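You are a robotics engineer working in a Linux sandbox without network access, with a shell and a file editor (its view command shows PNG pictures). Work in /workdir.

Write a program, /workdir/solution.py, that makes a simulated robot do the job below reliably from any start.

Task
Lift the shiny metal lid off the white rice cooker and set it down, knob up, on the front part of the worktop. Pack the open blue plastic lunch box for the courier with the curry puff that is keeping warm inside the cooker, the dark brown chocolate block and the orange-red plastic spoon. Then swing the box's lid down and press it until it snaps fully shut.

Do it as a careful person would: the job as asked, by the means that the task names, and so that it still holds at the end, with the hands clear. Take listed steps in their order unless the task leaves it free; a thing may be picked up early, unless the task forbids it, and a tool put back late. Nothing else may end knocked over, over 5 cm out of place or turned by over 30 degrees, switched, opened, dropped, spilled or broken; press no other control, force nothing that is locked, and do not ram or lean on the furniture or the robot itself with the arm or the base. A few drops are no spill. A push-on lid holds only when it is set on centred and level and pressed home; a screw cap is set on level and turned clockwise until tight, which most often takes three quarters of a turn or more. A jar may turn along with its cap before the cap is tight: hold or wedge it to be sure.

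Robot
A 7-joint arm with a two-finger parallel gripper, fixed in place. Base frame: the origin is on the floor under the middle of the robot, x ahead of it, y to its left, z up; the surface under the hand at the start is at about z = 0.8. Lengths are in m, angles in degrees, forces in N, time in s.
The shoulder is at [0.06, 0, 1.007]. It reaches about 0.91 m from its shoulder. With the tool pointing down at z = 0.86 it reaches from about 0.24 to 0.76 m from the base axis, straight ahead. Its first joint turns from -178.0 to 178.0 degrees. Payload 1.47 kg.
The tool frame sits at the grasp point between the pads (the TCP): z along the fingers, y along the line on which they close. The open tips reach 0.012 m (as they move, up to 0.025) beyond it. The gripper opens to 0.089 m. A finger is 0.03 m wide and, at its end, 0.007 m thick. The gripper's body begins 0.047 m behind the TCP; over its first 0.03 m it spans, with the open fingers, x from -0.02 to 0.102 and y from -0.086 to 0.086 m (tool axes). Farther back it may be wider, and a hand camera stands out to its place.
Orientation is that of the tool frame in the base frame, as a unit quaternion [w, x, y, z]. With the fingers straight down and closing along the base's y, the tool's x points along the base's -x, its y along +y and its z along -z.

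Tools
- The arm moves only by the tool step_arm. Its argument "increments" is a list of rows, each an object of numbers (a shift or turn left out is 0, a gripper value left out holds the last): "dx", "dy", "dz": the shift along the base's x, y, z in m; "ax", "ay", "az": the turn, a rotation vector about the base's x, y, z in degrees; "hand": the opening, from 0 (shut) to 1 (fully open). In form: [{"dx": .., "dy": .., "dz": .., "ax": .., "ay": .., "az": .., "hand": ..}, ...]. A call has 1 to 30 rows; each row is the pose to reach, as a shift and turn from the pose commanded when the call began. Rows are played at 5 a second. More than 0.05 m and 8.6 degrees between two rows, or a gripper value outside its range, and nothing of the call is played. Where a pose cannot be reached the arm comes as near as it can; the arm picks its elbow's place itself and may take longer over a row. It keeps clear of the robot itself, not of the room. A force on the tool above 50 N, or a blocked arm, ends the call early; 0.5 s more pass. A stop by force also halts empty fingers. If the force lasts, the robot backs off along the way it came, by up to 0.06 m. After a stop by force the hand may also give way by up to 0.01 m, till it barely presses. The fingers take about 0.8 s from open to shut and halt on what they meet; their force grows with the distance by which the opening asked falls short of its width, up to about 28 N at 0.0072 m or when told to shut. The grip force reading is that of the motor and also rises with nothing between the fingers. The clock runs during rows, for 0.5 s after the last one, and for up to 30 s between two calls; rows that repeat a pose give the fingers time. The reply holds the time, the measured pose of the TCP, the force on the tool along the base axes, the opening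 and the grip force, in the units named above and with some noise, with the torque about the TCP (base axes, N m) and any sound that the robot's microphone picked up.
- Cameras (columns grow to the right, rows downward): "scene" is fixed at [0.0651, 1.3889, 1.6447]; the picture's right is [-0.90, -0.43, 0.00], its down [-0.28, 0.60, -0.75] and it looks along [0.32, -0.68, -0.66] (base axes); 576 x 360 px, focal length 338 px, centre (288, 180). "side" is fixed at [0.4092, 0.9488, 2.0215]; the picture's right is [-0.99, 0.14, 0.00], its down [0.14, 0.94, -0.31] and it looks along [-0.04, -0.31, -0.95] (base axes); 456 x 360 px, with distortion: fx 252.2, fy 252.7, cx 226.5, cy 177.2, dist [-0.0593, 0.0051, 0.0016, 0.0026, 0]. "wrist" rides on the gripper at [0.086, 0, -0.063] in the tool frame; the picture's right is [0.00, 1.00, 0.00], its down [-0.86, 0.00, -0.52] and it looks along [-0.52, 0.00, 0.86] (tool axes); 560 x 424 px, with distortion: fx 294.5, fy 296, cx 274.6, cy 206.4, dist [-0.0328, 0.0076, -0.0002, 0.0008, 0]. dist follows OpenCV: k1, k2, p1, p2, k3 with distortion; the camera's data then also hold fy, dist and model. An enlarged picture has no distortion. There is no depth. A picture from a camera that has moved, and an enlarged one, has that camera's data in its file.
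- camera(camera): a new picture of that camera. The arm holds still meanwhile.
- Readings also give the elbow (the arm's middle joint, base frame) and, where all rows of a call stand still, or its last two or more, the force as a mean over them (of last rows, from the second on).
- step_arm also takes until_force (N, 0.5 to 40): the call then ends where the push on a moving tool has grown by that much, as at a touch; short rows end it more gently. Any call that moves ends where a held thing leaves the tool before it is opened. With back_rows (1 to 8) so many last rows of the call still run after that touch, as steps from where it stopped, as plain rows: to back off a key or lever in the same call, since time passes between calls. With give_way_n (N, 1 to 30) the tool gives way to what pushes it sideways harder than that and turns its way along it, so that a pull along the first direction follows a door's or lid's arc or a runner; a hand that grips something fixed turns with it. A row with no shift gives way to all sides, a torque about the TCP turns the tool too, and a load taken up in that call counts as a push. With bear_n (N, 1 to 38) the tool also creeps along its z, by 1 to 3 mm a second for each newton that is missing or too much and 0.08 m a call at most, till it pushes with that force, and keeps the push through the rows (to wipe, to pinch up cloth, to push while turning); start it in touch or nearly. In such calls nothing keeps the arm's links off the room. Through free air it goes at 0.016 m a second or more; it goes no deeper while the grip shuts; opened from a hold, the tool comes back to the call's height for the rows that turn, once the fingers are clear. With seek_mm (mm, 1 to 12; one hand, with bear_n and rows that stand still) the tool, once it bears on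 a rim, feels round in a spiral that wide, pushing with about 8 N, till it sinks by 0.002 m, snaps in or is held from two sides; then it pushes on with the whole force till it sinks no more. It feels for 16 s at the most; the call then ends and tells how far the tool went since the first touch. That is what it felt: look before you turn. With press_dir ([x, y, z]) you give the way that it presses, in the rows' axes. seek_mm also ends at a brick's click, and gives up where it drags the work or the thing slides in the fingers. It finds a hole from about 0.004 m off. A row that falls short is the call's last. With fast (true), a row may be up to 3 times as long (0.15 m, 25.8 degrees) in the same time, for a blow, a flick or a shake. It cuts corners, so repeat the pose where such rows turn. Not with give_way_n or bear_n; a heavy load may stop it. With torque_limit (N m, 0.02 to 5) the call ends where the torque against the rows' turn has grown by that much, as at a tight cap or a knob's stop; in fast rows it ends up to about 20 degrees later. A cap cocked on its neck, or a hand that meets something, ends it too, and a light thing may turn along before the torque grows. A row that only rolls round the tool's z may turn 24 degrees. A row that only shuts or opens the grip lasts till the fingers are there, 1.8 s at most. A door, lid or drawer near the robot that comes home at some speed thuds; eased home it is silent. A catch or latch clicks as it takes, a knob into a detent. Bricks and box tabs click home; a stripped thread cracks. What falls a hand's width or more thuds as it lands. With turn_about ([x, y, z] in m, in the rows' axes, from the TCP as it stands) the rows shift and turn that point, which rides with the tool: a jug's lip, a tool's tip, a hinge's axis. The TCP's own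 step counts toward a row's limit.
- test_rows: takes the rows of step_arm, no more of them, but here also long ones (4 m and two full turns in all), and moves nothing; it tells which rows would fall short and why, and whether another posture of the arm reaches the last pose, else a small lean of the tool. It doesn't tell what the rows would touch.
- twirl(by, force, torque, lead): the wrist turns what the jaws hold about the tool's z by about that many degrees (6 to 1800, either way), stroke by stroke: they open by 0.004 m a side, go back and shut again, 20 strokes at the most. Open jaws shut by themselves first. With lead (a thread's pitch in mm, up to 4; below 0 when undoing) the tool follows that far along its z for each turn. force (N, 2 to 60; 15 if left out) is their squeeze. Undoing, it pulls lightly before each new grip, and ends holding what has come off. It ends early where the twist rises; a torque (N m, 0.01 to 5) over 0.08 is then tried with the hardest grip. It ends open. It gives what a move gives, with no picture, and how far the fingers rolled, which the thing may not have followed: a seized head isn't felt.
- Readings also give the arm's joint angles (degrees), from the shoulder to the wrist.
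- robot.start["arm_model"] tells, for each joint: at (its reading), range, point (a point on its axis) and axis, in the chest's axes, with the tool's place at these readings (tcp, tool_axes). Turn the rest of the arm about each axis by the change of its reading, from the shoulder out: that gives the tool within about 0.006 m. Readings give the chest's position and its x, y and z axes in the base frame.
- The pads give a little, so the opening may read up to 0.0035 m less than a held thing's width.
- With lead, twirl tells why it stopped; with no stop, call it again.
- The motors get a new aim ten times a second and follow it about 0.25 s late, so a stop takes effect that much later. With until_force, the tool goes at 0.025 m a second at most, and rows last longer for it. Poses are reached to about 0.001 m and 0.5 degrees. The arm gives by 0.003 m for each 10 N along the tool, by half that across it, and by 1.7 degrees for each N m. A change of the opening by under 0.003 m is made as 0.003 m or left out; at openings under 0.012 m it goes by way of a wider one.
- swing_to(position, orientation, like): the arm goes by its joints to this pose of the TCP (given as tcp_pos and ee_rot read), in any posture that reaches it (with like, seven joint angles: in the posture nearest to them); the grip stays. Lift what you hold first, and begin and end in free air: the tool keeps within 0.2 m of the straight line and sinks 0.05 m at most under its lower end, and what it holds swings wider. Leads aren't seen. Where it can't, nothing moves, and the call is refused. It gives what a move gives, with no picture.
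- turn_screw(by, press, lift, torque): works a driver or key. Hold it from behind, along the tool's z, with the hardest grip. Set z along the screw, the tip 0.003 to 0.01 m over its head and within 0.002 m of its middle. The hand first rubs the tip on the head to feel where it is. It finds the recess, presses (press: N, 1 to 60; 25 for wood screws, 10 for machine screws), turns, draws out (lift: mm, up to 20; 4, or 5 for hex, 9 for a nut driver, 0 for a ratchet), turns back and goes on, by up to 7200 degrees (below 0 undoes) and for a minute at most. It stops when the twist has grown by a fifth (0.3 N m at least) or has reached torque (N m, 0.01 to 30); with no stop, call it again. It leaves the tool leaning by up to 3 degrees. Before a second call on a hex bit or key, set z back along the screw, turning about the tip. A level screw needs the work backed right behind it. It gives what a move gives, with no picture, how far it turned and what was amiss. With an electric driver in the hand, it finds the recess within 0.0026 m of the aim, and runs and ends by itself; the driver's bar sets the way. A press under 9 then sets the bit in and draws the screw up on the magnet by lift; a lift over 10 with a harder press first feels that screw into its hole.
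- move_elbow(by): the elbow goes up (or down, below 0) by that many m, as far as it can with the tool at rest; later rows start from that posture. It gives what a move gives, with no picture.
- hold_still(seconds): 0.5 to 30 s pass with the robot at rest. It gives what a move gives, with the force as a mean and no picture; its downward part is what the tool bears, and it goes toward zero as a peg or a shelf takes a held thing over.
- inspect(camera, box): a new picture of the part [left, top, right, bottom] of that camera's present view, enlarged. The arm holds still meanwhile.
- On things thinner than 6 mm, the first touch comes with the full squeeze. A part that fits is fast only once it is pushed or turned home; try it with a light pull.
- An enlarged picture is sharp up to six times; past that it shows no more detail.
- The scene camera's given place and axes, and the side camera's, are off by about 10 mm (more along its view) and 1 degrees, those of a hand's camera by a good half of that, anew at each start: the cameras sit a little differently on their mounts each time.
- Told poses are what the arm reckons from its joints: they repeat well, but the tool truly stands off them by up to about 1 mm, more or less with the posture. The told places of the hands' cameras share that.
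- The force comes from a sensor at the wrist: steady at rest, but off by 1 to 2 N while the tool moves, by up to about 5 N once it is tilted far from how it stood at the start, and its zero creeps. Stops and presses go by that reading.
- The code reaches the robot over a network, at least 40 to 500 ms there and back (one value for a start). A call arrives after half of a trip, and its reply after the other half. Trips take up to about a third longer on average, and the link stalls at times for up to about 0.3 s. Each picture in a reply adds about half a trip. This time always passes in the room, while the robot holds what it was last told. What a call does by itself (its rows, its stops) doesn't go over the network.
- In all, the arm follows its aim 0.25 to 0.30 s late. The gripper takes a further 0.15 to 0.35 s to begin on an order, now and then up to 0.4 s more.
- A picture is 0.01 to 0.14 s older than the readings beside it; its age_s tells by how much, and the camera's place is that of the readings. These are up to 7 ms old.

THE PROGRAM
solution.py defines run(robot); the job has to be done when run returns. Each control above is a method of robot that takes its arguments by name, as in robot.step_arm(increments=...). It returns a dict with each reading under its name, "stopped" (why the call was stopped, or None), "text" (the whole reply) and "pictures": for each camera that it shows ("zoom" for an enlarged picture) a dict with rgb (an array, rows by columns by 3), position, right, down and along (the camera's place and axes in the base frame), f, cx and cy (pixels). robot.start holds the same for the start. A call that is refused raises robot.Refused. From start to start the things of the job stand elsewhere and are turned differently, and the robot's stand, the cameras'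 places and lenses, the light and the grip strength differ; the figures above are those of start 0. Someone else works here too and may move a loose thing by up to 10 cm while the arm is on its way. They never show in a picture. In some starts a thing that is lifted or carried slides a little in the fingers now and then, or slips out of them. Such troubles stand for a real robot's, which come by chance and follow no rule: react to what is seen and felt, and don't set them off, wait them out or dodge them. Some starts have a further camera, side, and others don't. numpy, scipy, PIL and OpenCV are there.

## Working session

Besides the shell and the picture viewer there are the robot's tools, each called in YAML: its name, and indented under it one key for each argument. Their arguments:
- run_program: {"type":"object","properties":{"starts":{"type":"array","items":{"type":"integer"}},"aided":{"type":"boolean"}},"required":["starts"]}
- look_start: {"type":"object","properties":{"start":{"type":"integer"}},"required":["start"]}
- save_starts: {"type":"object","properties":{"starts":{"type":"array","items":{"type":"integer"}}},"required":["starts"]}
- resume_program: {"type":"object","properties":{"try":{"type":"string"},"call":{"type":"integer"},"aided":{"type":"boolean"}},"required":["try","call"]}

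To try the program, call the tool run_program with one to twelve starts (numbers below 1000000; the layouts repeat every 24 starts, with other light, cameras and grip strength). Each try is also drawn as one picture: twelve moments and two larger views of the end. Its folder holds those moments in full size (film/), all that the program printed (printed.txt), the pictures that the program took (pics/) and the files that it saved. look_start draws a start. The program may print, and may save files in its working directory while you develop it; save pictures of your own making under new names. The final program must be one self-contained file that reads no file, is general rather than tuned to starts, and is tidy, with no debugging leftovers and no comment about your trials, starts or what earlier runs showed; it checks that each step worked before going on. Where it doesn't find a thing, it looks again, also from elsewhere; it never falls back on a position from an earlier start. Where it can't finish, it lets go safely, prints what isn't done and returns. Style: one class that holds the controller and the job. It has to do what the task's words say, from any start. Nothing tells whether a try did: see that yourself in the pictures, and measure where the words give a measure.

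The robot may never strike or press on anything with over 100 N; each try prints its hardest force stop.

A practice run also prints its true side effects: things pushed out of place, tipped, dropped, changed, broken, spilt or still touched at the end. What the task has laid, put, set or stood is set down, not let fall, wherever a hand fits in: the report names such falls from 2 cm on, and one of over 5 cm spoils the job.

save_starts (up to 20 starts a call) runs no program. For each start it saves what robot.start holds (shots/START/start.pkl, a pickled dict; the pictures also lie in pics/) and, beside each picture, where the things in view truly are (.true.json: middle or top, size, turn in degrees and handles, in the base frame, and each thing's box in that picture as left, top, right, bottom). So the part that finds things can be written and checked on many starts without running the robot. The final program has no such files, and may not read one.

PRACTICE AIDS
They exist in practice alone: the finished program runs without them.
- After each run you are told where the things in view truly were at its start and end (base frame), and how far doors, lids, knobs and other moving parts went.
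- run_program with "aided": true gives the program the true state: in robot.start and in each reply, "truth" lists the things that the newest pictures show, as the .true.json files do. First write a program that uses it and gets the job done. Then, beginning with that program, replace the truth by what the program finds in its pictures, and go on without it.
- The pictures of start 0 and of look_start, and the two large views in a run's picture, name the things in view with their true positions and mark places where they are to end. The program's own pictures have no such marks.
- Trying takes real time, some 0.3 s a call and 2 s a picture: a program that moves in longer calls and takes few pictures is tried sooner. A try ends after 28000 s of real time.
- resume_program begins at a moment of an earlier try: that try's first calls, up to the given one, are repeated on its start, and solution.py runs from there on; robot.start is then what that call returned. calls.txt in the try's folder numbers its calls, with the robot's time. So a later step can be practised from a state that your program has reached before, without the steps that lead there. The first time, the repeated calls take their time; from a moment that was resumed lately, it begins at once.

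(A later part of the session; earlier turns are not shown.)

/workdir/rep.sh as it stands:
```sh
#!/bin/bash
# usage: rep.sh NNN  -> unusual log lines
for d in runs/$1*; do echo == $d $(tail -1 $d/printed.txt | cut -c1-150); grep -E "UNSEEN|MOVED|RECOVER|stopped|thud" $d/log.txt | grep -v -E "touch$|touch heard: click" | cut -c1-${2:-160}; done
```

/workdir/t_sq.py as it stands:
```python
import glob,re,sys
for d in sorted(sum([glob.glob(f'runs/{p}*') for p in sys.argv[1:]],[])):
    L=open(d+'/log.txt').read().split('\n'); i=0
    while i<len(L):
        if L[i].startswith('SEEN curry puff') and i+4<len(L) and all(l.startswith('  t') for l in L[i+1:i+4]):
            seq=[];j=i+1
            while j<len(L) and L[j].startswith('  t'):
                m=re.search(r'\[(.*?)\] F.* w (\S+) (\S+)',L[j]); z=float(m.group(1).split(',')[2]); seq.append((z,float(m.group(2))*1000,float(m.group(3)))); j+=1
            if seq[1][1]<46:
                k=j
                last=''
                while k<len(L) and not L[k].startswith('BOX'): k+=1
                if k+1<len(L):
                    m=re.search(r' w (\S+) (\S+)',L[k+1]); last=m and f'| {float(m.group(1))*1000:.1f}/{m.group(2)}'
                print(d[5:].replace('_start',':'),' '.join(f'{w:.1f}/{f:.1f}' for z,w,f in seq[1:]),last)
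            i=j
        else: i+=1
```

run_program:
  starts: [131,132,133,134,135,136,137,138,139,140,141,142]

```text
start 131: the program ran to its end; ended at 286 s after 123 calls; force stops 0; side effects: none; picture: runs/030_start131/film.png
truly, at the start (base frame, m): rice cooker lid middle [0.69, 0.295, 0.982], turned -135.0 degrees; worktop top [0.4, 0.63, 0.8], turned 180.0 degrees; lunch box top [0.283, 0.117, 0.804], turned -84.0 degrees; chocolate block middle [0.436, 0.61, 0.81], turned 49.0 degrees; soup spoon middle [0.315, 0.628, 0.803], turned -121.0 degrees; lunch box lid middle [0.394, 0.128, 0.91], turned to 105.0 degrees (shut 0.0, open 105.0); mixer whisk middle [0.547, 0.05, 1.078], turned to -0.0 degrees (shut 0.0, open 360.0); cook lever middle [0.598, 0.387, 0.871], turned to -0.0 degrees (shut 0.0, open 16.0); lunch box middle [0.283, 0.117, 0.821], turned -84.0 degrees
truly, at the end (base frame, m): rice cooker lid middle [0.406, 0.414, 0.828], turned -45.0 degrees; worktop top [0.4, 0.63, 0.8], turned 180.0 degrees; lunch box top [0.285, 0.118, 0.804], turned -85.0 degrees; chocolate block middle [0.27, 0.067, 0.814], turned -86.0 degrees; soup spoon middle [0.312, 0.121, 0.807], turned 95.0 degrees; lunch box lid middle [0.282, 0.118, 0.867], turned to -0.0 degrees (shut 0.0, open 105.0); lunch box middle [0.285, 0.118, 0.821], turned -85.0 degrees; mixer whisk middle [0.547, 0.05, 1.078], turned to -0.0 degrees (shut 0.0, open 360.0); dispenser tap middle [0.402, -0.19, 1.231], turned to 0.0 degrees (shut 0.0, open 60.0)
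truly, parts that move: lunch box lid turns from 0 (shut) to 105 (open) degrees: 105 at the start, -0 to 105 on the way, -0 at the end; mixer whisk turns from 0 (shut) to 360 (open) degrees: -0 at the start, -0 to -0 on the way, -0 at the end; cook lever turns from 0 (shut) to 16 (open) degrees: -0 at the start, -0 to -0 on the way, -0 at the end; water temperature dial turns from 0 (shut) to 240 (open) degrees: 0 at the start, 0 to 0 on the way, 0 at the end; mixer head turns from 0 (shut) to 52 (open) degrees: 52 at the start, 52 to 52 on the way, 52 at the end; cutlery unit top drawer slides from 0 (shut) to 380 (open) mm: 0 at the start, 0 to 0 on the way, 0 at the end; pot cupboard left door turns from 0 (shut) to 92 (open) degrees: 0 at the start, 0 to 0 on the way, 0 at the end; mixer speed dial turns from 0 (shut) to 120 (open) degrees: 0 at the start, 0 to 0 on the way, 0 at the end
The lunch box is packed and shut.
kn=8 li=3 grcu=16 pacu=0 grch=2 pach=0 grsp=0 pasp=0 sw=1 cpu 31 t 286

start 132: the program ran to its end; ended at 266 s after 119 calls; force stops 0; side effects: none; picture: runs/030_start132/film.png
truly, at the start (base frame, m): rice cooker lid middle [0.69, 0.245, 0.982], turned -135.0 degrees; worktop top [0.4, 0.58, 0.8], turned 180.0 degrees; lunch box top [0.352, 0.385, 0.804], turned 113.0 degrees; chocolate block middle [0.272, 0.562, 0.81], turned 41.0 degrees; soup spoon middle [0.398, 0.64, 0.803], turned -146.0 degrees; lunch box lid middle [0.249, 0.342, 0.91], turned to 105.0 degrees (shut 0.0, open 105.0); mixer whisk middle [0.547, 0.0, 1.078], turned to -0.0 degrees (shut 0.0, open 360.0); mixer head middle [0.729, 0.0, 1.142], turned to 52.0 degrees (shut 0.0, open 52.0)
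truly, at the end (base frame, m): rice cooker lid middle [0.365, 0.14, 0.828], turned -92.0 degrees; worktop top [0.4, 0.58, 0.8], turned 180.0 degrees; lunch box top [0.352, 0.385, 0.804], turned 113.0 degrees; chocolate block middle [0.39, 0.35, 0.814], turned 12.0 degrees; soup spoon middle [0.328, 0.376, 0.807], turned 114.0 degrees; lunch box lid middle [0.355, 0.386, 0.867], turned to -0.0 degrees (shut 0.0, open 105.0); lunch box middle [0.352, 0.385, 0.821], turned 113.0 degrees; cook lever middle [0.598, 0.337, 0.871], turned to -0.0 degrees (shut 0.0, open 16.0); canister lid middle [0.735, 0.44, 1.045], turned 180.0 degrees; mango middle [0.621, 0.626, 0.888], turned -160.0 degrees; mango middle [0.629, 0.584, 0.837], turned 165.0 degrees; green canister middle [0.735, 0.44, 0.92], turned 180.0 degrees; rice cooker pot middle [0.69, 0.245, 0.899], turned -135.0 degrees; rice cooker middle [0.687, 0.248, 0.875], turned -135.0 degrees; mango middle [0.587, 0.679, 0.842], turned -92.0 degrees; blue basin middle [0.625, 0.655, 0.849], turned 180.0 degrees
truly, parts that move: lunch box lid turns from 0 (shut) to 105 (open) degrees: 105 at the start, -0 to 105 on the way, -0 at the end; mixer whisk turns from 0 (shut) to 360 (open) degrees: -0 at the start, -0 to -0 on the way, -0 at the end; mixer head turns from 0 (shut) to 52 (open) degrees: 52 at the start, 52 to 52 on the way, 52 at the end; cook lever turns from 0 (shut) to 16 (open) degrees: -0 at the start, -0 to -0 on the way, -0 at the end; cutlery unit top drawer slides from 0 (shut) to 380 (open) mm: 0 at the start, 0 to 0 on the way, 0 at the end; pot cupboard left door turns from 0 (shut) to 92 (open) degrees: 0 at the start, 0 to 0 on the way, 0 at the end; pot cupboard right door turns from 0 (shut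) to 92 (open) degrees: 0 at the start, 0 to 0 on the way, 0 at the end
The lunch box is packed and shut.
kn=10 li=9 grcu=12 pacu=0 grch=0 pach=0 grsp=0 pasp=0 sw=0 cpu 34 t 266

start 133: the program ran to its end; ended at 304 s after 127 calls; force stops 0; side effects: none; picture: runs/030_start133/film.png
truly, at the start (base frame, m): rice cooker lid middle [0.69, 0.295, 0.982], turned -135.0 degrees; worktop top [0.4, 0.63, 0.8], turned 180.0 degrees; lunch box top [0.284, 0.119, 0.804], turned -83.0 degrees; chocolate block middle [0.244, 0.491, 0.81], turned 94.0 degrees; soup spoon middle [0.265, 0.382, 0.803], turned 131.0 degrees; lunch box lid middle [0.395, 0.132, 0.91], turned to 105.0 degrees (shut 0.0, open 105.0); mixer whisk middle [0.547, 0.05, 1.078], turned to -0.0 degrees (shut 0.0, open 360.0); water temperature dial middle [0.355, -0.19, 1.165], turned to 0.0 degrees (shut 0.0, open 240.0); dispenser tap middle [0.402, -0.19, 1.231], turned to 0.0 degrees (shut 0.0, open 60.0); lunch box middle [0.284, 0.119, 0.821], turned -83.0 degrees; mixer head middle [0.729, 0.05, 1.142], turned to 52.0 degrees (shut 0.0, open 52.0)
truly, at the end (base frame, m): rice cooker lid middle [0.35, 0.689, 0.828], turned -51.0 degrees; worktop top [0.4, 0.63, 0.8], turned 180.0 degrees; lunch box top [0.286, 0.12, 0.804], turned -83.0 degrees; chocolate block middle [0.259, 0.167, 0.814], turned 152.0 degrees; soup spoon middle [0.312, 0.123, 0.807], turned -83.0 degrees; lunch box lid middle [0.283, 0.12, 0.867], turned to -0.0 degrees (shut 0.0, open 105.0); lunch box middle [0.286, 0.12, 0.821], turned -83.0 degrees; mixer whisk middle [0.547, 0.05, 1.078], turned to -0.0 degrees (shut 0.0, open 360.0); water temperature dial middle [0.355, -0.19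, 1.165], turned to 0.0 degrees (shut 0.0, open 240.0); dispenser tap middle [0.402, -0.19, 1.231], turned to 0.0 degrees (shut 0.0, open 60.0)
truly, parts that move: lunch box lid turns from 0 (shut) to 105 (open) degrees: 105 at the start, -0 to 105 on the way, -0 at the end; mixer whisk turns from 0 (shut) to 360 (open) degrees: -0 at the start, -0 to -0 on the way, -0 at the end; water temperature dial turns from 0 (shut) to 240 (open) degrees: 0 at the start, 0 to 0 on the way, 0 at the end; dispenser tap turns from 0 (shut) to 60 (open) degrees: 0 at the start, 0 to 0 on the way, 0 at the end; mixer head turns from 0 (shut) to 52 (open) degrees: 52 at the start, 52 to 52 on the way, 52 at the end; cook lever turns from 0 (shut) to 16 (open) degrees: -0 at the start, -0 to -0 on the way, -0 at the end; cutlery unit top drawer slides from 0 (shut) to 380 (open) mm: 0 at the start, 0 to 0 on the way, 0 at the end; pot cupboard right door turns from 0 (shut) to 92 (open) degrees: 0 at the start, 0 to 0 on the way, 0 at the end
The lunch box is packed and shut.
kn=7 li=2 grcu=13 pacu=0 grch=0 pach=0 grsp=0 pasp=0 sw=1 cpu 29 t 304

start 134: the program ran to its end; ended at 356 s after 143 calls; force stops 0; side effects: none; picture: runs/030_start134/film.png
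truly, at the start (base frame, m): rice cooker lid middle [0.696, -0.35, 0.982], turned 180.0 degrees; worktop top [0.728, 0.092, 0.8], turned 135.0 degrees; lunch box top [0.345, -0.123, 0.804], turned -137.0 degrees; chocolate block middle [0.52, -0.222, 0.81], turned 30.0 degrees; soup spoon middle [0.542, 0.023, 0.803], turned -176.0 degrees; lunch box lid middle [0.422, -0.205, 0.91], turned to 105.0 degrees (shut 0.0, open 105.0); dispenser tap middle [0.15, -0.489, 1.231], turned to 0.0 degrees (shut 0.0, open 60.0); mixer whisk middle [0.422, -0.422, 1.078], turned to -0.0 degrees (shut 0.0, open 360.0); mixer bowl middle [0.344, -0.705, 1.293], turned -165.0 degrees; mixer head middle [0.551, -0.551, 1.142], turned to 52.0 degrees (shut 0.0, open 52.0)
truly, at the end (base frame, m): rice cooker lid middle [0.768, 0.193, 0.828], turned -117.0 degrees; worktop top [0.728, 0.092, 0.8], turned 135.0 degrees; lunch box top [0.348, -0.124, 0.804], turned -137.0 degrees; chocolate block middle [0.293, -0.145, 0.814], turned 23.0 degrees; soup spoon middle [0.364, -0.145, 0.807], turned 43.0 degrees; lunch box lid middle [0.346, -0.122, 0.867], turned to -0.0 degrees (shut 0.0, open 105.0); lunch box middle [0.348, -0.124, 0.821], turned -137.0 degrees; mixer whisk middle [0.422, -0.422, 1.078], turned to -0.0 degrees (shut 0.0, open 360.0); water temperature dial middle [0.117, -0.456, 1.165], turned to 0.0 degrees (shut 0.0, open 240.0); cook lever middle [0.696, -0.22, 0.871], turned to -0.0 degrees (shut 0.0, open 16.0)
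truly, parts that move: lunch box lid turns from 0 (shut) to 105 (open) degrees: 105 at the start, -0 to 105 on the way, -0 at the end; dispenser tap turns from 0 (shut) to 60 (open) degrees: 0 at the start, 0 to 0 on the way, 0 at the end; mixer whisk turns from 0 (shut) to 360 (open) degrees: -0 at the start, -0 to -0 on the way, -0 at the end; mixer head turns from 0 (shut) to 52 (open) degrees: 52 at the start, 52 to 52 on the way, 52 at the end; water temperature dial turns from 0 (shut) to 240 (open) degrees: 0 at the start, 0 to 0 on the way, 0 at the end; cook lever turns from 0 (shut) to 16 (open) degrees: -0 at the start, -0 to -0 on the way, -0 at the end; mixer speed dial turns from 0 (shut) to 120 (open) degrees: 0 at the start, 0 to 0 on the way, 0 at the end
pack: lost the chocolate
The lunch box is packed and shut.
kn=7 li=5 grcu=14 pacu=0 grch=30 pach=0 grch=22 pach=0 grsp=0 pasp=0 sw=0 cpu 41 t 356

start 135: the program ran to its end; ended at 281 s after 125 calls; force stops 0; side effects: none; picture: runs/030_start135/film.png
truly, at the start (base frame, m): rice cooker lid middle [0.69, 0.295, 0.982], turned -135.0 degrees; worktop top [0.4, 0.63, 0.8], turned 180.0 degrees; lunch box top [0.3, 0.306, 0.804], turned -109.0 degrees; chocolate block middle [0.474, 0.411, 0.81], turned 140.0 degrees; soup spoon middle [0.379, 0.699, 0.803], turned -50.0 degrees; lunch box lid middle [0.406, 0.269, 0.91], turned to 105.0 degrees (shut 0.0, open 105.0); mixer whisk middle [0.547, 0.05, 1.078], turned to -0.0 degrees (shut 0.0, open 360.0); water temperature dial middle [0.355, -0.19, 1.165], turned to 0.0 degrees (shut 0.0, open 240.0); mixer head middle [0.729, 0.05, 1.142], turned to 52.0 degrees (shut 0.0, open 52.0); dispenser tap middle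 [0.402, -0.19, 1.231], turned to 0.0 degrees (shut 0.0, open 60.0); lunch box middle [0.3, 0.306, 0.821], turned -109.0 degrees; rice cooker pot middle [0.69, 0.295, 0.899], turned -135.0 degrees; cook lever middle [0.598, 0.387, 0.871], turned to -0.0 degrees (shut 0.0, open 16.0); stand mixer middle [0.65, 0.05, 0.924], turned -90.0 degrees; almond drop bottle middle [0.835, 0.197, 1.16], turned -125.0 degrees; rice cooker middle [0.687, 0.298, 0.875], turned -135.0 degrees
truly, at the end (base frame, m): rice cooker lid middle [0.348, 0.535, 0.828], turned -123.0 degrees; worktop top [0.4, 0.63, 0.8], turned 180.0 degrees; lunch box top [0.302, 0.308, 0.804], turned -110.0 degrees; chocolate block middle [0.267, 0.27, 0.814], turned -115.0 degrees; soup spoon middle [0.317, 0.284, 0.807], turned -114.0 degrees; lunch box lid middle [0.299, 0.309, 0.867], turned to -0.0 degrees (shut 0.0, open 105.0); lunch box middle [0.302, 0.308, 0.821], turned -110.0 degrees; cook lever middle [0.598, 0.387, 0.871], turned to -0.0 degrees (shut 0.0, open 16.0); mixer whisk middle [0.547, 0.05, 1.078], turned to -0.0 degrees (shut 0.0, open 360.0)
truly, parts that move: lunch box lid turns from 0 (shut) to 105 (open) degrees: 105 at the start, -0 to 105 on the way, -0 at the end; mixer whisk turns from 0 (shut) to 360 (open) degrees: -0 at the start, -0 to -0 on the way, -0 at the end; water temperature dial turns from 0 (shut) to 240 (open) degrees: 0 at the start, 0 to 0 on the way, 0 at the end; mixer head turns from 0 (shut) to 52 (open) degrees: 52 at the start, 52 to 52 on the way, 52 at the end; dispenser tap turns from 0 (shut) to 60 (open) degrees: 0 at the start, 0 to 0 on the way, 0 at the end; cook lever turns from 0 (shut) to 16 (open) degrees: -0 at the start, -0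 to -0 on the way, -0 at the end; pot cupboard right door turns from 0 (shut) to 92 (open) degrees: 0 at the start, 0 to 0 on the way, 0 at the end; cutlery unit top drawer slides from 0 (shut) to 380 (open) mm: 0 at the start, 0 to 0 on the way, 0 at the end
The lunch box is packed and shut.
kn=26 li=20 grcu=12 pacu=1 grch=0 pach=0 grsp=46 pasp=10 sw=0 cpu 34 t 281

start 136: the program ran to its end; ended at 329 s after 142 calls; force stops 0; side effects: none; picture: runs/030_start136/film.png
truly, at the start (base frame, m): rice cooker lid middle [0.74, 0.245, 0.982], turned -135.0 degrees; worktop top [0.45, 0.58, 0.8], turned 180.0 degrees; lunch box top [0.424, 0.32, 0.804], turned 163.0 degrees; chocolate block middle [0.396, 0.546, 0.81], turned 161.0 degrees; soup spoon middle [0.394, 0.468, 0.803], turned -166.0 degrees; lunch box lid middle [0.392, 0.213, 0.91], turned to 105.0 degrees (shut 0.0, open 105.0); lunch box middle [0.424, 0.32, 0.821], turned 163.0 degrees
truly, at the end (base frame, m): rice cooker lid middle [0.399, 0.718, 0.828], turned -70.0 degrees; worktop top [0.45, 0.58, 0.8], turned 180.0 degrees; lunch box top [0.425, 0.321, 0.804], turned 163.0 degrees; chocolate block middle [0.478, 0.327, 0.814], turned 59.0 degrees; soup spoon middle [0.417, 0.295, 0.807], turned 163.0 degrees; lunch box lid middle [0.426, 0.324, 0.867], turned to -0.0 degrees (shut 0.0, open 105.0); lunch box middle [0.425, 0.321, 0.821], turned 163.0 degrees; cook lever middle [0.648, 0.337, 0.871], turned to -0.0 degrees (shut 0.0, open 16.0); canister lid middle [0.785, 0.44, 1.045], turned 180.0 degrees; rice cooker pot middle [0.74, 0.245, 0.899], turned -135.0 degrees; rice cooker middle [0.737, 0.248, 0.875], turned -135.0 degrees; green canister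 middle [0.785, 0.44, 0.92], turned 180.0 degrees; mango middle [0.671, 0.626, 0.888], turned -160.0 degrees; mango middle [0.679, 0.584, 0.837], turned 165.0 degrees; mixer whisk middle [0.597, 0.0, 1.078], turned to -0.0 degrees (shut 0.0, open 360.0); mango middle [0.637, 0.679, 0.842], turned -92.0 degrees
truly, parts that move: lunch box lid turns from 0 (shut) to 105 (open) degrees: 105 at the start, -0 to 105 on the way, -0 at the end; mixer whisk turns from 0 (shut) to 360 (open) degrees: -0 at the start, -0 to -0 on the way, -0 at the end; water temperature dial turns from 0 (shut) to 240 (open) degrees: 0 at the start, 0 to 0 on the way, 0 at the end; mixer head turns from 0 (shut) to 52 (open) degrees: 52 at the start, 52 to 52 on the way, 52 at the end; cook lever turns from 0 (shut) to 16 (open) degrees: -0 at the start, -0 to -0 on the way, -0 at the end; pot cupboard left door turns from 0 (shut) to 92 (open) degrees: 0 at the start, 0 to 0 on the way, 0 at the end; pot cupboard right door turns from 0 (shut) to 92 (open) degrees: 0 at the start, 0 to 0 on the way, 0 at the end; cutlery unit top drawer slides from 0 (shut) to 380 (open) mm: 0 at the start, 0 to 0 on the way, 0 at the end
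pack: lost the spoon
The lunch box is packed and shut.
kn=10 li=6 grcu=16 pacu=0 grch=0 pach=0 grsp=0 grsp=0 pasp=0 sw=0 cpu 37 t 329

start 137: the program ran to its end; ended at 276 s after 124 calls; force stops 0; side effects: none; picture: runs/030_start137/film.png
truly, at the start (base frame, m): rice cooker lid middle [0.732, -0.315, 0.982], turned 180.0 degrees; worktop top [0.764, 0.127, 0.8], turned 135.0 degrees; lunch box top [0.517, 0.013, 0.804], turned -103.0 degrees; chocolate block middle [0.71, -0.034, 0.81], turned 164.0 degrees; soup spoon middle [0.723, 0.135, 0.803], turned -82.0 degrees; lunch box lid middle [0.626, -0.012, 0.91], turned to 105.0 degrees (shut 0.0, open 105.0); water temperature dial middle [0.152, -0.421, 1.165], turned to 0.0 degrees (shut 0.0, open 240.0); dispenser tap middle [0.185, -0.454, 1.231], turned to 0.0 degrees (shut 0.0, open 60.0); mixer whisk middle [0.457, -0.387, 1.078], turned to -0.0 degrees (shut 0.0, open 360.0); mixer head middle [0.586, -0.516, 1.142], turned to 52.0 degrees (shut 0.0, open 52.0); mixer bowl middle [0.379, -0.669, 1.293], turned -165.0 degrees
truly, at the end (base frame, m): rice cooker lid middle [0.426, -0.195, 0.828], turned 132.0 degrees; worktop top [0.764, 0.127, 0.8], turned 135.0 degrees; lunch box top [0.52, 0.013, 0.804], turned -103.0 degrees; chocolate block middle [0.51, 0.066, 0.814], turned -149.0 degrees; soup spoon middle [0.541, 0.009, 0.807], turned -96.0 degrees; lunch box lid middle [0.517, 0.014, 0.867], turned to -0.0 degrees (shut 0.0, open 105.0); lunch box middle [0.52, 0.013, 0.821], turned -103.0 degrees; cook lever middle [0.732, -0.185, 0.871], turned to -0.0 degrees (shut 0.0, open 16.0); mixer whisk middle [0.457, -0.387, 1.078], turned to -0.0 degrees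 (shut 0.0, open 360.0)
truly, parts that move: lunch box lid turns from 0 (shut) to 105 (open) degrees: 105 at the start, -0 to 105 on the way, -0 at the end; water temperature dial turns from 0 (shut) to 240 (open) degrees: 0 at the start, 0 to 0 on the way, 0 at the end; dispenser tap turns from 0 (shut) to 60 (open) degrees: 0 at the start, 0 to 0 on the way, 0 at the end; mixer whisk turns from 0 (shut) to 360 (open) degrees: -0 at the start, -0 to -0 on the way, -0 at the end; mixer head turns from 0 (shut) to 52 (open) degrees: 52 at the start, 52 to 52 on the way, 52 at the end; cook lever turns from 0 (shut) to 16 (open) degrees: -0 at the start, -0 to -0 on the way, -0 at the end; cutlery unit top drawer slides from 0 (shut) to 380 (open) mm: 0 at the start, 0 to 0 on the way, 0 at the end; pot cupboard right door turns from 0 (shut) to 92 (open) degrees: 0 at the start, 0 to 0 on the way, 0 at the end
The lunch box is packed and shut.
kn=27 li=24 grcu=22 pacu=0 grch=4 pach=0 grsp=9 pasp=1 sw=0 cpu 34 t 276

start 138: the program ran to its end; ended at 280 s after 120 calls; force stops 0; side effects: none; picture: runs/030_start138/film.png
truly, at the start (base frame, m): rice cooker lid middle [0.69, 0.245, 0.982], turned -135.0 degrees; worktop top [0.4, 0.58, 0.8], turned 180.0 degrees; lunch box top [0.288, 0.332, 0.804], turned 102.0 degrees; chocolate block middle [0.409, 0.658, 0.81], turned 62.0 degrees; soup spoon middle [0.283, 0.653, 0.803], turned -42.0 degrees; lunch box lid middle [0.179, 0.309, 0.91], turned to 105.0 degrees (shut 0.0, open 105.0); mixer whisk middle [0.547, 0.0, 1.078], turned to -0.0 degrees (shut 0.0, open 360.0); water temperature dial middle [0.355, -0.24, 1.165], turned to 0.0 degrees (shut 0.0, open 240.0); dispenser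 tap middle [0.402, -0.24, 1.231], turned to 0.0 degrees (shut 0.0, open 60.0); mixer head middle [0.729, 0.0, 1.142], turned to 52.0 degrees (shut 0.0, open 52.0); stand mixer middle [0.65, 0.0, 0.924], turned -90.0 degrees; mixer bowl middle [0.691, -0.255, 1.293], turned -120.0 degrees; mixer speed dial middle [0.755, -0.079, 0.93], turned to 0.0 degrees (shut 0.0, open 120.0)
truly, at the end (base frame, m): rice cooker lid middle [0.46, 0.445, 0.828], turned -88.0 degrees; worktop top [0.4, 0.58, 0.8], turned 180.0 degrees; lunch box top [0.289, 0.332, 0.804], turned 102.0 degrees; chocolate block middle [0.319, 0.287, 0.814], turned -41.0 degrees; soup spoon middle [0.262, 0.325, 0.807], turned 101.0 degrees; lunch box lid middle [0.292, 0.333, 0.867], turned to -0.0 degrees (shut 0.0, open 105.0); lunch box middle [0.289, 0.332, 0.821], turned 102.0 degrees; cook lever middle [0.598, 0.337, 0.871], turned to -0.0 degrees (shut 0.0, open 16.0); rice cooker pot middle [0.69, 0.245, 0.899], turned -135.0 degrees; mixer whisk middle [0.547, 0.0, 1.078], turned to -0.0 degrees (shut 0.0, open 360.0); rice cooker middle [0.687, 0.248, 0.875], turned -135.0 degrees; canister lid middle [0.735, 0.44, 1.045], turned 180.0 degrees; green canister middle [0.735, 0.44, 0.92], turned 180.0 degrees; mango middle [0.629, 0.584, 0.837], turned 165.0 degrees; mango middle [0.621, 0.626, 0.888], turned -160.0 degrees
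truly, parts that move: lunch box lid turns from 0 (shut) to 105 (open) degrees: 105 at the start, -0 to 105 on the way, -0 at the end; mixer whisk turns from 0 (shut) to 360 (open) degrees: -0 at the start, -0 to -0 on the way, -0 at the end; water temperature dial turns from 0 (shut) to 240 (open) degrees: 0 at the start, 0 to 0 on the way, 0 at the end; dispenser tap turns from 0 (shut) to 60 (open) degrees: 0 at the start, 0 to 0 on the way, 0 at the end; mixer head turns from 0 (shut) to 52 (open) degrees: 52 at the start, 52 to 52 on the way, 52 at the end; mixer speed dial turns from 0 (shut) to 120 (open) degrees: 0 at the start, 0 to 0 on the way, 0 at the end; cook lever turns from 0 (shut) to 16 (open) degrees: -0 at the start, -0 to -0 on the way, -0 at the end; pot cupboard right door turns from 0 (shut) to 92 (open) degrees: 0 at the start, 0 to 0 on the way, 0 at the end
The lunch box is packed and shut.
kn=10 li=9 grcu=11 pacu=0 grch=1 pach=0 grsp=1 pasp=0 sw=0 cpu 33 t 280

start 139: the program ran to its end; ended at 268 s after 126 calls; force stops 0; side effects: none; picture: runs/030_start139/film.png
truly, at the start (base frame, m): rice cooker lid middle [0.69, 0.195, 0.982], turned -135.0 degrees; worktop top [0.4, 0.53, 0.8], turned 180.0 degrees; lunch box top [0.338, 0.187, 0.804], turned -162.0 degrees; chocolate block middle [0.394, 0.529, 0.81], turned -100.0 degrees; soup spoon middle [0.291, 0.351, 0.803], turned 19.0 degrees; lunch box lid middle [0.373, 0.081, 0.91], turned to 105.0 degrees (shut 0.0, open 105.0); mixer whisk middle [0.547, -0.05, 1.078], turned to -0.0 degrees (shut 0.0, open 360.0); mixer head middle [0.729, -0.05, 1.142], turned to 52.0 degrees (shut 0.0, open 52.0); mixer bowl middle [0.691, -0.305, 1.293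], turned -120.0 degrees; lunch box middle [0.338, 0.187, 0.821], turned -162.0 degrees; stand mixer middle [0.65, -0.05, 0.924], turned -90.0 degrees; mixer speed dial middle [0.755, -0.129, 0.93], turned to 0.0 degrees (shut 0.0, open 120.0)
truly, at the end (base frame, m): rice cooker lid middle [0.374, 0.731, 0.828], turned -85.0 degrees; worktop top [0.4, 0.53, 0.8], turned 180.0 degrees; lunch box top [0.341, 0.19, 0.804], turned -163.0 degrees; chocolate block middle [0.288, 0.195, 0.814], turned -22.0 degrees; soup spoon middle [0.348, 0.165, 0.807], turned 15.0 degrees; lunch box lid middle [0.341, 0.192, 0.867], turned to -0.0 degrees (shut 0.0, open 105.0); lunch box middle [0.341, 0.19, 0.821], turned -163.0 degrees; cook lever middle [0.598, 0.287, 0.871], turned to -0.0 degrees (shut 0.0, open 16.0); mixer whisk middle [0.547, -0.05, 1.078], turned to -0.0 degrees (shut 0.0, open 360.0); rice cooker pot middle [0.69, 0.195, 0.899], turned -135.0 degrees; rice cooker middle [0.687, 0.198, 0.875], turned -135.0 degrees; canister lid middle [0.735, 0.39, 1.045], turned 180.0 degrees
truly, parts that move: lunch box lid turns from 0 (shut) to 105 (open) degrees: 105 at the start, -0 to 105 on the way, -0 at the end; mixer whisk turns from 0 (shut) to 360 (open) degrees: -0 at the start, -0 to -0 on the way, -0 at the end; mixer head turns from 0 (shut) to 52 (open) degrees: 52 at the start, 52 to 52 on the way, 52 at the end; mixer speed dial turns from 0 (shut) to 120 (open) degrees: 0 at the start, 0 to 0 on the way, 0 at the end; cook lever turns from 0 (shut) to 16 (open) degrees: -0 at the start, -0 to -0 on the way, -0 at the end; pot cupboard left door turns from 0 (shut) to 92 (open) degrees: 0 at the start, 0 to 0 on the way, 0 at the end; cutlery unit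 top drawer slides from 0 (shut) to 380 (open) mm: 0 at the start, 0 to 0 on the way, 0 at the end; pot cupboard right door turns from 0 (shut) to 92 (open) degrees: 0 at the start, 0 to 0 on the way, 0 at the end
The lunch box is packed and shut.
kn=9 li=6 grcu=10 pacu=0 grch=0 pach=0 grsp=0 pasp=2 sw=0 cpu 30 t 268

start 140: the program ran to its end; ended at 280 s after 123 calls; force stops 0; side effects: none; picture: runs/030_start140/film.png
truly, at the start (base frame, m): rice cooker lid middle [0.74, 0.245, 0.982], turned -135.0 degrees; worktop top [0.45, 0.58, 0.8], turned 180.0 degrees; lunch box top [0.381, 0.059, 0.804], turned 37.0 degrees; chocolate block middle [0.528, 0.479, 0.81], turned 18.0 degrees; soup spoon middle [0.341, 0.48, 0.803], turned 76.0 degrees; lunch box lid middle [0.314, 0.149, 0.91], turned to 105.0 degrees (shut 0.0, open 105.0)
truly, at the end (base frame, m): rice cooker lid middle [0.416, 0.711, 0.828], turned -71.0 degrees; worktop top [0.45, 0.58, 0.8], turned 180.0 degrees; lunch box top [0.382, 0.059, 0.804], turned 37.0 degrees; chocolate block middle [0.433, 0.07, 0.814], turned -37.0 degrees; soup spoon middle [0.365, 0.08, 0.807], turned -143.0 degrees; lunch box lid middle [0.383, 0.057, 0.867], turned to -0.0 degrees (shut 0.0, open 105.0); mixer whisk middle [0.597, 0.0, 1.078], turned to -0.0 degrees (shut 0.0, open 360.0); lunch box middle [0.382, 0.059, 0.821], turned 37.0 degrees; water temperature dial middle [0.405, -0.24, 1.165], turned to 0.0 degrees (shut 0.0, open 240.0); dispenser tap middle [0.452, -0.24, 1.231], turned to 0.0 degrees (shut 0.0, open 60.0); mixer head middle [0.779, 0.0, 1.142], turned to 52.0 degrees (shut 0.0, open 52.0); stand mixer middle [0.7, 0.0, 0.924], turned -90.0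 degrees; rice cooker cord middle [0.736, 0.128, 0.812]; rice cooker pot middle [0.74, 0.245, 0.899], turned -135.0 degrees; cook lever middle [0.648, 0.337, 0.871], turned to -0.0 degrees (shut 0.0, open 16.0); rice cooker middle [0.737, 0.248, 0.875], turned -135.0 degrees
truly, parts that move: lunch box lid turns from 0 (shut) to 105 (open) degrees: 105 at the start, -0 to 105 on the way, -0 at the end; mixer whisk turns from 0 (shut) to 360 (open) degrees: -0 at the start, -0 to -0 on the way, -0 at the end; water temperature dial turns from 0 (shut) to 240 (open) degrees: 0 at the start, 0 to 0 on the way, 0 at the end; dispenser tap turns from 0 (shut) to 60 (open) degrees: 0 at the start, 0 to 0 on the way, 0 at the end; mixer head turns from 0 (shut) to 52 (open) degrees: 52 at the start, 52 to 52 on the way, 52 at the end; cook lever turns from 0 (shut) to 16 (open) degrees: -0 at the start, -0 to -0 on the way, -0 at the end; pot cupboard left door turns from 0 (shut) to 92 (open) degrees: 0 at the start, 0 to 0 on the way, 0 at the end; cutlery unit top drawer slides from 0 (shut) to 380 (open) mm: 0 at the start, 0 to 0 on the way, 0 at the end
The lunch box is packed and shut.
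kn=9 li=5 grcu=13 pacu=0 grch=0 pach=0 grsp=0 pasp=0 sw=0 cpu 32 t 280

start 141: the program ran to its end; ended at 299 s after 127 calls; force stops 0; side effects: none; picture: runs/030_start141/film.png
truly, at the start (base frame, m): rice cooker lid middle [0.69, 0.295, 0.982], turned -135.0 degrees; worktop top [0.4, 0.63, 0.8], turned 180.0 degrees; lunch box top [0.381, 0.148, 0.804], turned -78.0 degrees; chocolate block middle [0.365, 0.528, 0.81], turned 21.0 degrees; soup spoon middle [0.319, 0.702, 0.803], turned 129.0 degrees; lunch box lid middle [0.49, 0.172, 0.91], turned to 105.0 degrees (shut 0.0, open 105.0); mixer whisk middle [0.547, 0.05, 1.078], turned to -0.0 degrees (shut 0.0, open 360.0); water temperature dial middle [0.355, -0.19, 1.165], turned to 0.0 degrees (shut 0.0, open 240.0); dispenser tap middle [0.402, -0.19, 1.231], turned to 0.0 degrees (shut 0.0, open 60.0); lunch box middle [0.381, 0.148, 0.821], turned -78.0 degrees; mixer head middle [0.729, 0.05, 1.142], turned to 52.0 degrees (shut 0.0, open 52.0)
truly, at the end (base frame, m): rice cooker lid middle [0.399, 0.391, 0.828], turned -156.0 degrees; worktop top [0.4, 0.63, 0.8], turned 180.0 degrees; lunch box top [0.385, 0.151, 0.804], turned -79.0 degrees; chocolate block middle [0.356, 0.195, 0.814], turned 72.0 degrees; soup spoon middle [0.411, 0.157, 0.807], turned -79.0 degrees; lunch box lid middle [0.382, 0.15, 0.867], turned to -0.0 degrees (shut 0.0, open 105.0); mixer whisk middle [0.547, 0.05, 1.078], turned to -0.0 degrees (shut 0.0, open 360.0); lunch box middle [0.385, 0.151, 0.821], turned -79.0 degrees; water temperature dial middle [0.355, -0.19, 1.165], turned to 0.0 degrees (shut 0.0, open 240.0); cook lever middle [0.598, 0.387, 0.871], turned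 to -0.0 degrees (shut 0.0, open 16.0); mixer head middle [0.729, 0.05, 1.142], turned to 52.0 degrees (shut 0.0, open 52.0); rice cooker pot middle [0.69, 0.295, 0.899], turned -135.0 degrees; rice cooker cord middle [0.686, 0.179, 0.812]; rice cooker middle [0.687, 0.298, 0.875], turned -135.0 degrees; stand mixer middle [0.65, 0.05, 0.924], turned -90.0 degrees
truly, parts that move: lunch box lid turns from 0 (shut) to 105 (open) degrees: 105 at the start, -0 to 105 on the way, -0 at the end; mixer whisk turns from 0 (shut) to 360 (open) degrees: -0 at the start, -0 to -0 on the way, -0 at the end; water temperature dial turns from 0 (shut) to 240 (open) degrees: 0 at the start, 0 to 0 on the way, 0 at the end; dispenser tap turns from 0 (shut) to 60 (open) degrees: 0 at the start, 0 to 0 on the way, 0 at the end; mixer head turns from 0 (shut) to 52 (open) degrees: 52 at the start, 52 to 52 on the way, 52 at the end; cook lever turns from 0 (shut) to 16 (open) degrees: -0 at the start, -0 to -0 on the way, -0 at the end; cutlery unit top drawer slides from 0 (shut) to 380 (open) mm: 0 at the start, 0 to 0 on the way, 0 at the end; pot cupboard left door turns from 0 (shut) to 92 (open) degrees: 0 at the start, 0 to 0 on the way, 0 at the end
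The lunch box is packed and shut.
kn=18 li=15 grcu=10 pacu=0 grch=0 pach=0 grsp=6 pasp=0 sw=0 cpu 33 t 299

start 142: the program ran to its end; ended at 316 s after 142 calls; force stops 0; side effects: none; picture: runs/030_start142/film.png
truly, at the start (base frame, m): rice cooker lid middle [0.69, 0.295, 0.982], turned -135.0 degrees; worktop top [0.4, 0.63, 0.8], turned 180.0 degrees; lunch box top [0.352, 0.248, 0.804], turned 115.0 degrees; chocolate block middle [0.26, 0.435, 0.81], turned 36.0 degrees; soup spoon middle [0.305, 0.71, 0.803], turned -76.0 degrees; lunch box lid middle [0.25, 0.201, 0.91], turned to 105.0 degrees (shut 0.0, open 105.0); mixer whisk middle [0.547, 0.05, 1.078], turned to -0.0 degrees (shut 0.0, open 360.0); lunch box middle [0.352, 0.248, 0.821], turned 115.0 degrees; cook lever middle [0.598, 0.387, 0.871], turned to -0.0 degrees (shut 0.0, open 16.0); mixer head middle [0.729, 0.05, 1.142], turned to 52.0 degrees (shut 0.0, open 52.0); rice cooker pot middle [0.69, 0.295, 0.899], turned -135.0 degrees; canister lid middle [0.735, 0.49, 1.045], turned 180.0 degrees
truly, at the end (base frame, m): rice cooker lid middle [0.448, 0.51, 0.828], turned -108.0 degrees; worktop top [0.4, 0.63, 0.8], turned 180.0 degrees; lunch box top [0.352, 0.248, 0.804], turned 115.0 degrees; chocolate block middle [0.39, 0.211, 0.814], turned 170.0 degrees; soup spoon middle [0.326, 0.237, 0.807], turned 115.0 degrees; lunch box lid middle [0.355, 0.249, 0.867], turned to -0.0 degrees (shut 0.0, open 105.0); lunch box middle [0.352, 0.248, 0.821], turned 115.0 degrees; mixer whisk middle [0.547, 0.05, 1.078], turned to -0.0 degrees (shut 0.0, open 360.0); cook lever middle [0.598, 0.387, 0.871], turned to -0.0 degrees (shut 0.0, open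 16.0); rice cooker pot middle [0.69, 0.295, 0.899], turned -135.0 degrees; rice cooker middle [0.687, 0.298, 0.875], turned -135.0 degrees; rice cooker cord middle [0.686, 0.179, 0.812]; canister lid middle [0.735, 0.49, 1.045], turned 180.0 degrees; mixer head middle [0.729, 0.05, 1.142], turned to 52.0 degrees (shut 0.0, open 52.0); stand mixer middle [0.65, 0.05, 0.924], turned -90.0 degrees; green canister middle [0.735, 0.49, 0.92], turned 180.0 degrees
truly, parts that move: lunch box lid turns from 0 (shut) to 105 (open) degrees: 105 at the start, -0 to 105 on the way, -0 at the end; mixer whisk turns from 0 (shut) to 360 (open) degrees: -0 at the start, -0 to -0 on the way, -0 at the end; cook lever turns from 0 (shut) to 16 (open) degrees: -0 at the start, -0 to -0 on the way, -0 at the end; mixer head turns from 0 (shut) to 52 (open) degrees: 52 at the start, 52 to 52 on the way, 52 at the end; dispenser tap turns from 0 (shut) to 60 (open) degrees: 0 at the start, 0 to 0 on the way, 0 at the end; cutlery unit top drawer slides from 0 (shut) to 380 (open) mm: 0 at the start, 0 to 0 on the way, 0 at the end; pot cupboard right door turns from 0 (shut) to 92 (open) degrees: 0 at the start, 0 to 0 on the way, 0 at the end; mixer speed dial turns from 0 (shut) to 120 (open) degrees: 0 at the start, 0 to 0 on the way, 0 at the end
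pack: lost the spoon
The lunch box is packed and shut.
kn=12 li=7 grcu=23 pacu=0 grch=0 pach=0 grsp=1 pasp=0 grsp=0 pasp=0 sw=0 cpu 39 t 316
```

```bash
cd /workdir && python3 t_sq.py 029 030 2>&1 | cut -c1-200 | tail -30; ./rep.sh 030 | grep -v "^==" 
```

```text
029:105 42.5/1.3 42.5/0.8 40.9/6.9 40.9/6.8 40.9/6.3 | 40.3/6.3
029:113 42.6/1.1 42.6/0.4 40.3/7.1 40.3/7.5 40.3/7.0 | 40.3/6.6
029:117 42.8/1.5 42.8/1.2 41.2/5.9 41.2/5.9 41.2/5.7 | 40.4/4.1
029:120 42.5/0.7 42.5/1.0 40.7/6.5 40.7/7.1 40.7/6.9 | 40.7/6.6
029:121 42.2/1.4 42.2/1.3 41.3/6.0 41.3/5.8 41.3/5.2 | 40.9/4.6
029:122 42.8/1.1 42.8/1.8 41.2/5.9 41.2/5.8 41.2/5.8 | 41.2/5.9
029:123 43.7/0.1 43.7/0.0 40.1/5.4 40.1/4.6 40.1/4.9 | 40.1/4.3
029:124 42.6/1.3 42.6/1.3 41.0/4.5 41.0/4.1 43.7/0.1 40.7/6.8 40.7/6.9 40.7/7.0 | 40.7/7.0
029:125 42.4/0.7 42.4/0.5 40.7/6.4 40.7/7.1 40.7/6.2 | 40.7/6.8
029:127 42.7/1.2 42.7/1.3 40.9/7.4 40.9/7.3 40.9/6.9 | 40.9/6.3
029:130 42.8/1.1 42.8/1.6 41.2/7.9 41.2/7.3 41.2/7.0 | 41.2/7.6
030:131 42.5/1.0 42.5/1.6 41.0/7.5 41.0/7.1 41.0/7.4 | 41.0/7.1
030:133 42.2/1.0 42.2/1.3 41.3/5.6 41.3/5.7 41.3/5.3 | 40.3/5.0
030:134 42.8/0.6 42.8/1.2 40.8/7.6 40.8/7.6 40.8/8.1 | 40.4/6.3
030:135 42.5/0.7 42.5/0.6 40.5/6.9 40.5/6.9 40.5/6.4 | 40.5/6.5
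030:136 42.3/1.2 42.3/2.0 41.2/7.3 41.2/6.6 41.2/7.0 | 40.0/5.4
030:137 42.5/1.1 42.5/1.2 41.2/6.0 41.2/5.9 41.2/5.9 | 40.9/5.3
030:138 42.9/1.5 42.9/1.3 41.1/6.3 41.1/5.7 41.1/5.9 | 41.1/6.0
030:139 42.8/1.6 42.8/1.4 41.5/5.4 41.5/5.0 41.3/5.1 | 41.3/5.6
030:140 42.2/1.4 42.2/1.3 40.6/7.9 40.6/7.2 40.6/7.1 | 40.6/7.6
030:141 42.4/1.1 42.4/0.7 40.7/7.1 40.7/6.8 40.7/6.9 | 40.7/6.1
030:142 42.9/1.5 42.9/1.3 41.1/6.5 41.1/7.6 41.1/6.6 | 41.1/6.4
  t108 [0.6805, 0.2393, 0.8714] F [-0.1, -0.2, 0.2] w 0.0461 0.0 [20, 39, 3, 78, -11, 57, 27] stopped in row 4: the held thing left the tool
  t183 [0.5456, -0.1913, 0.8854] F [0.1, -0.1, -0.2] w 0.026 0.1 [-7, 21, -6, 104, -21, 65, -26] stopped in row 4: the held thing left the tool
RECOVER RuntimeError: lost the chocolate
RECOVER RuntimeError: lost the spoon
  t214 [0.3984, 0.4695, 0.8397] F [0.2, -0.3, -0.2] w 0.0 22.9 [56, 22, 0, 112, -17, 34, 55] stopped in row 1: the held thing left the tool
  t196 [0.3094, 0.6927, 0.8853] F [-0.4, 0.2, 0.1] w 0.0 18.3 [67, 47, 0, 66, 13, 51, -43] stopped in row 4: the held thing left the tool
RECOVER RuntimeError: lost the spoon
```

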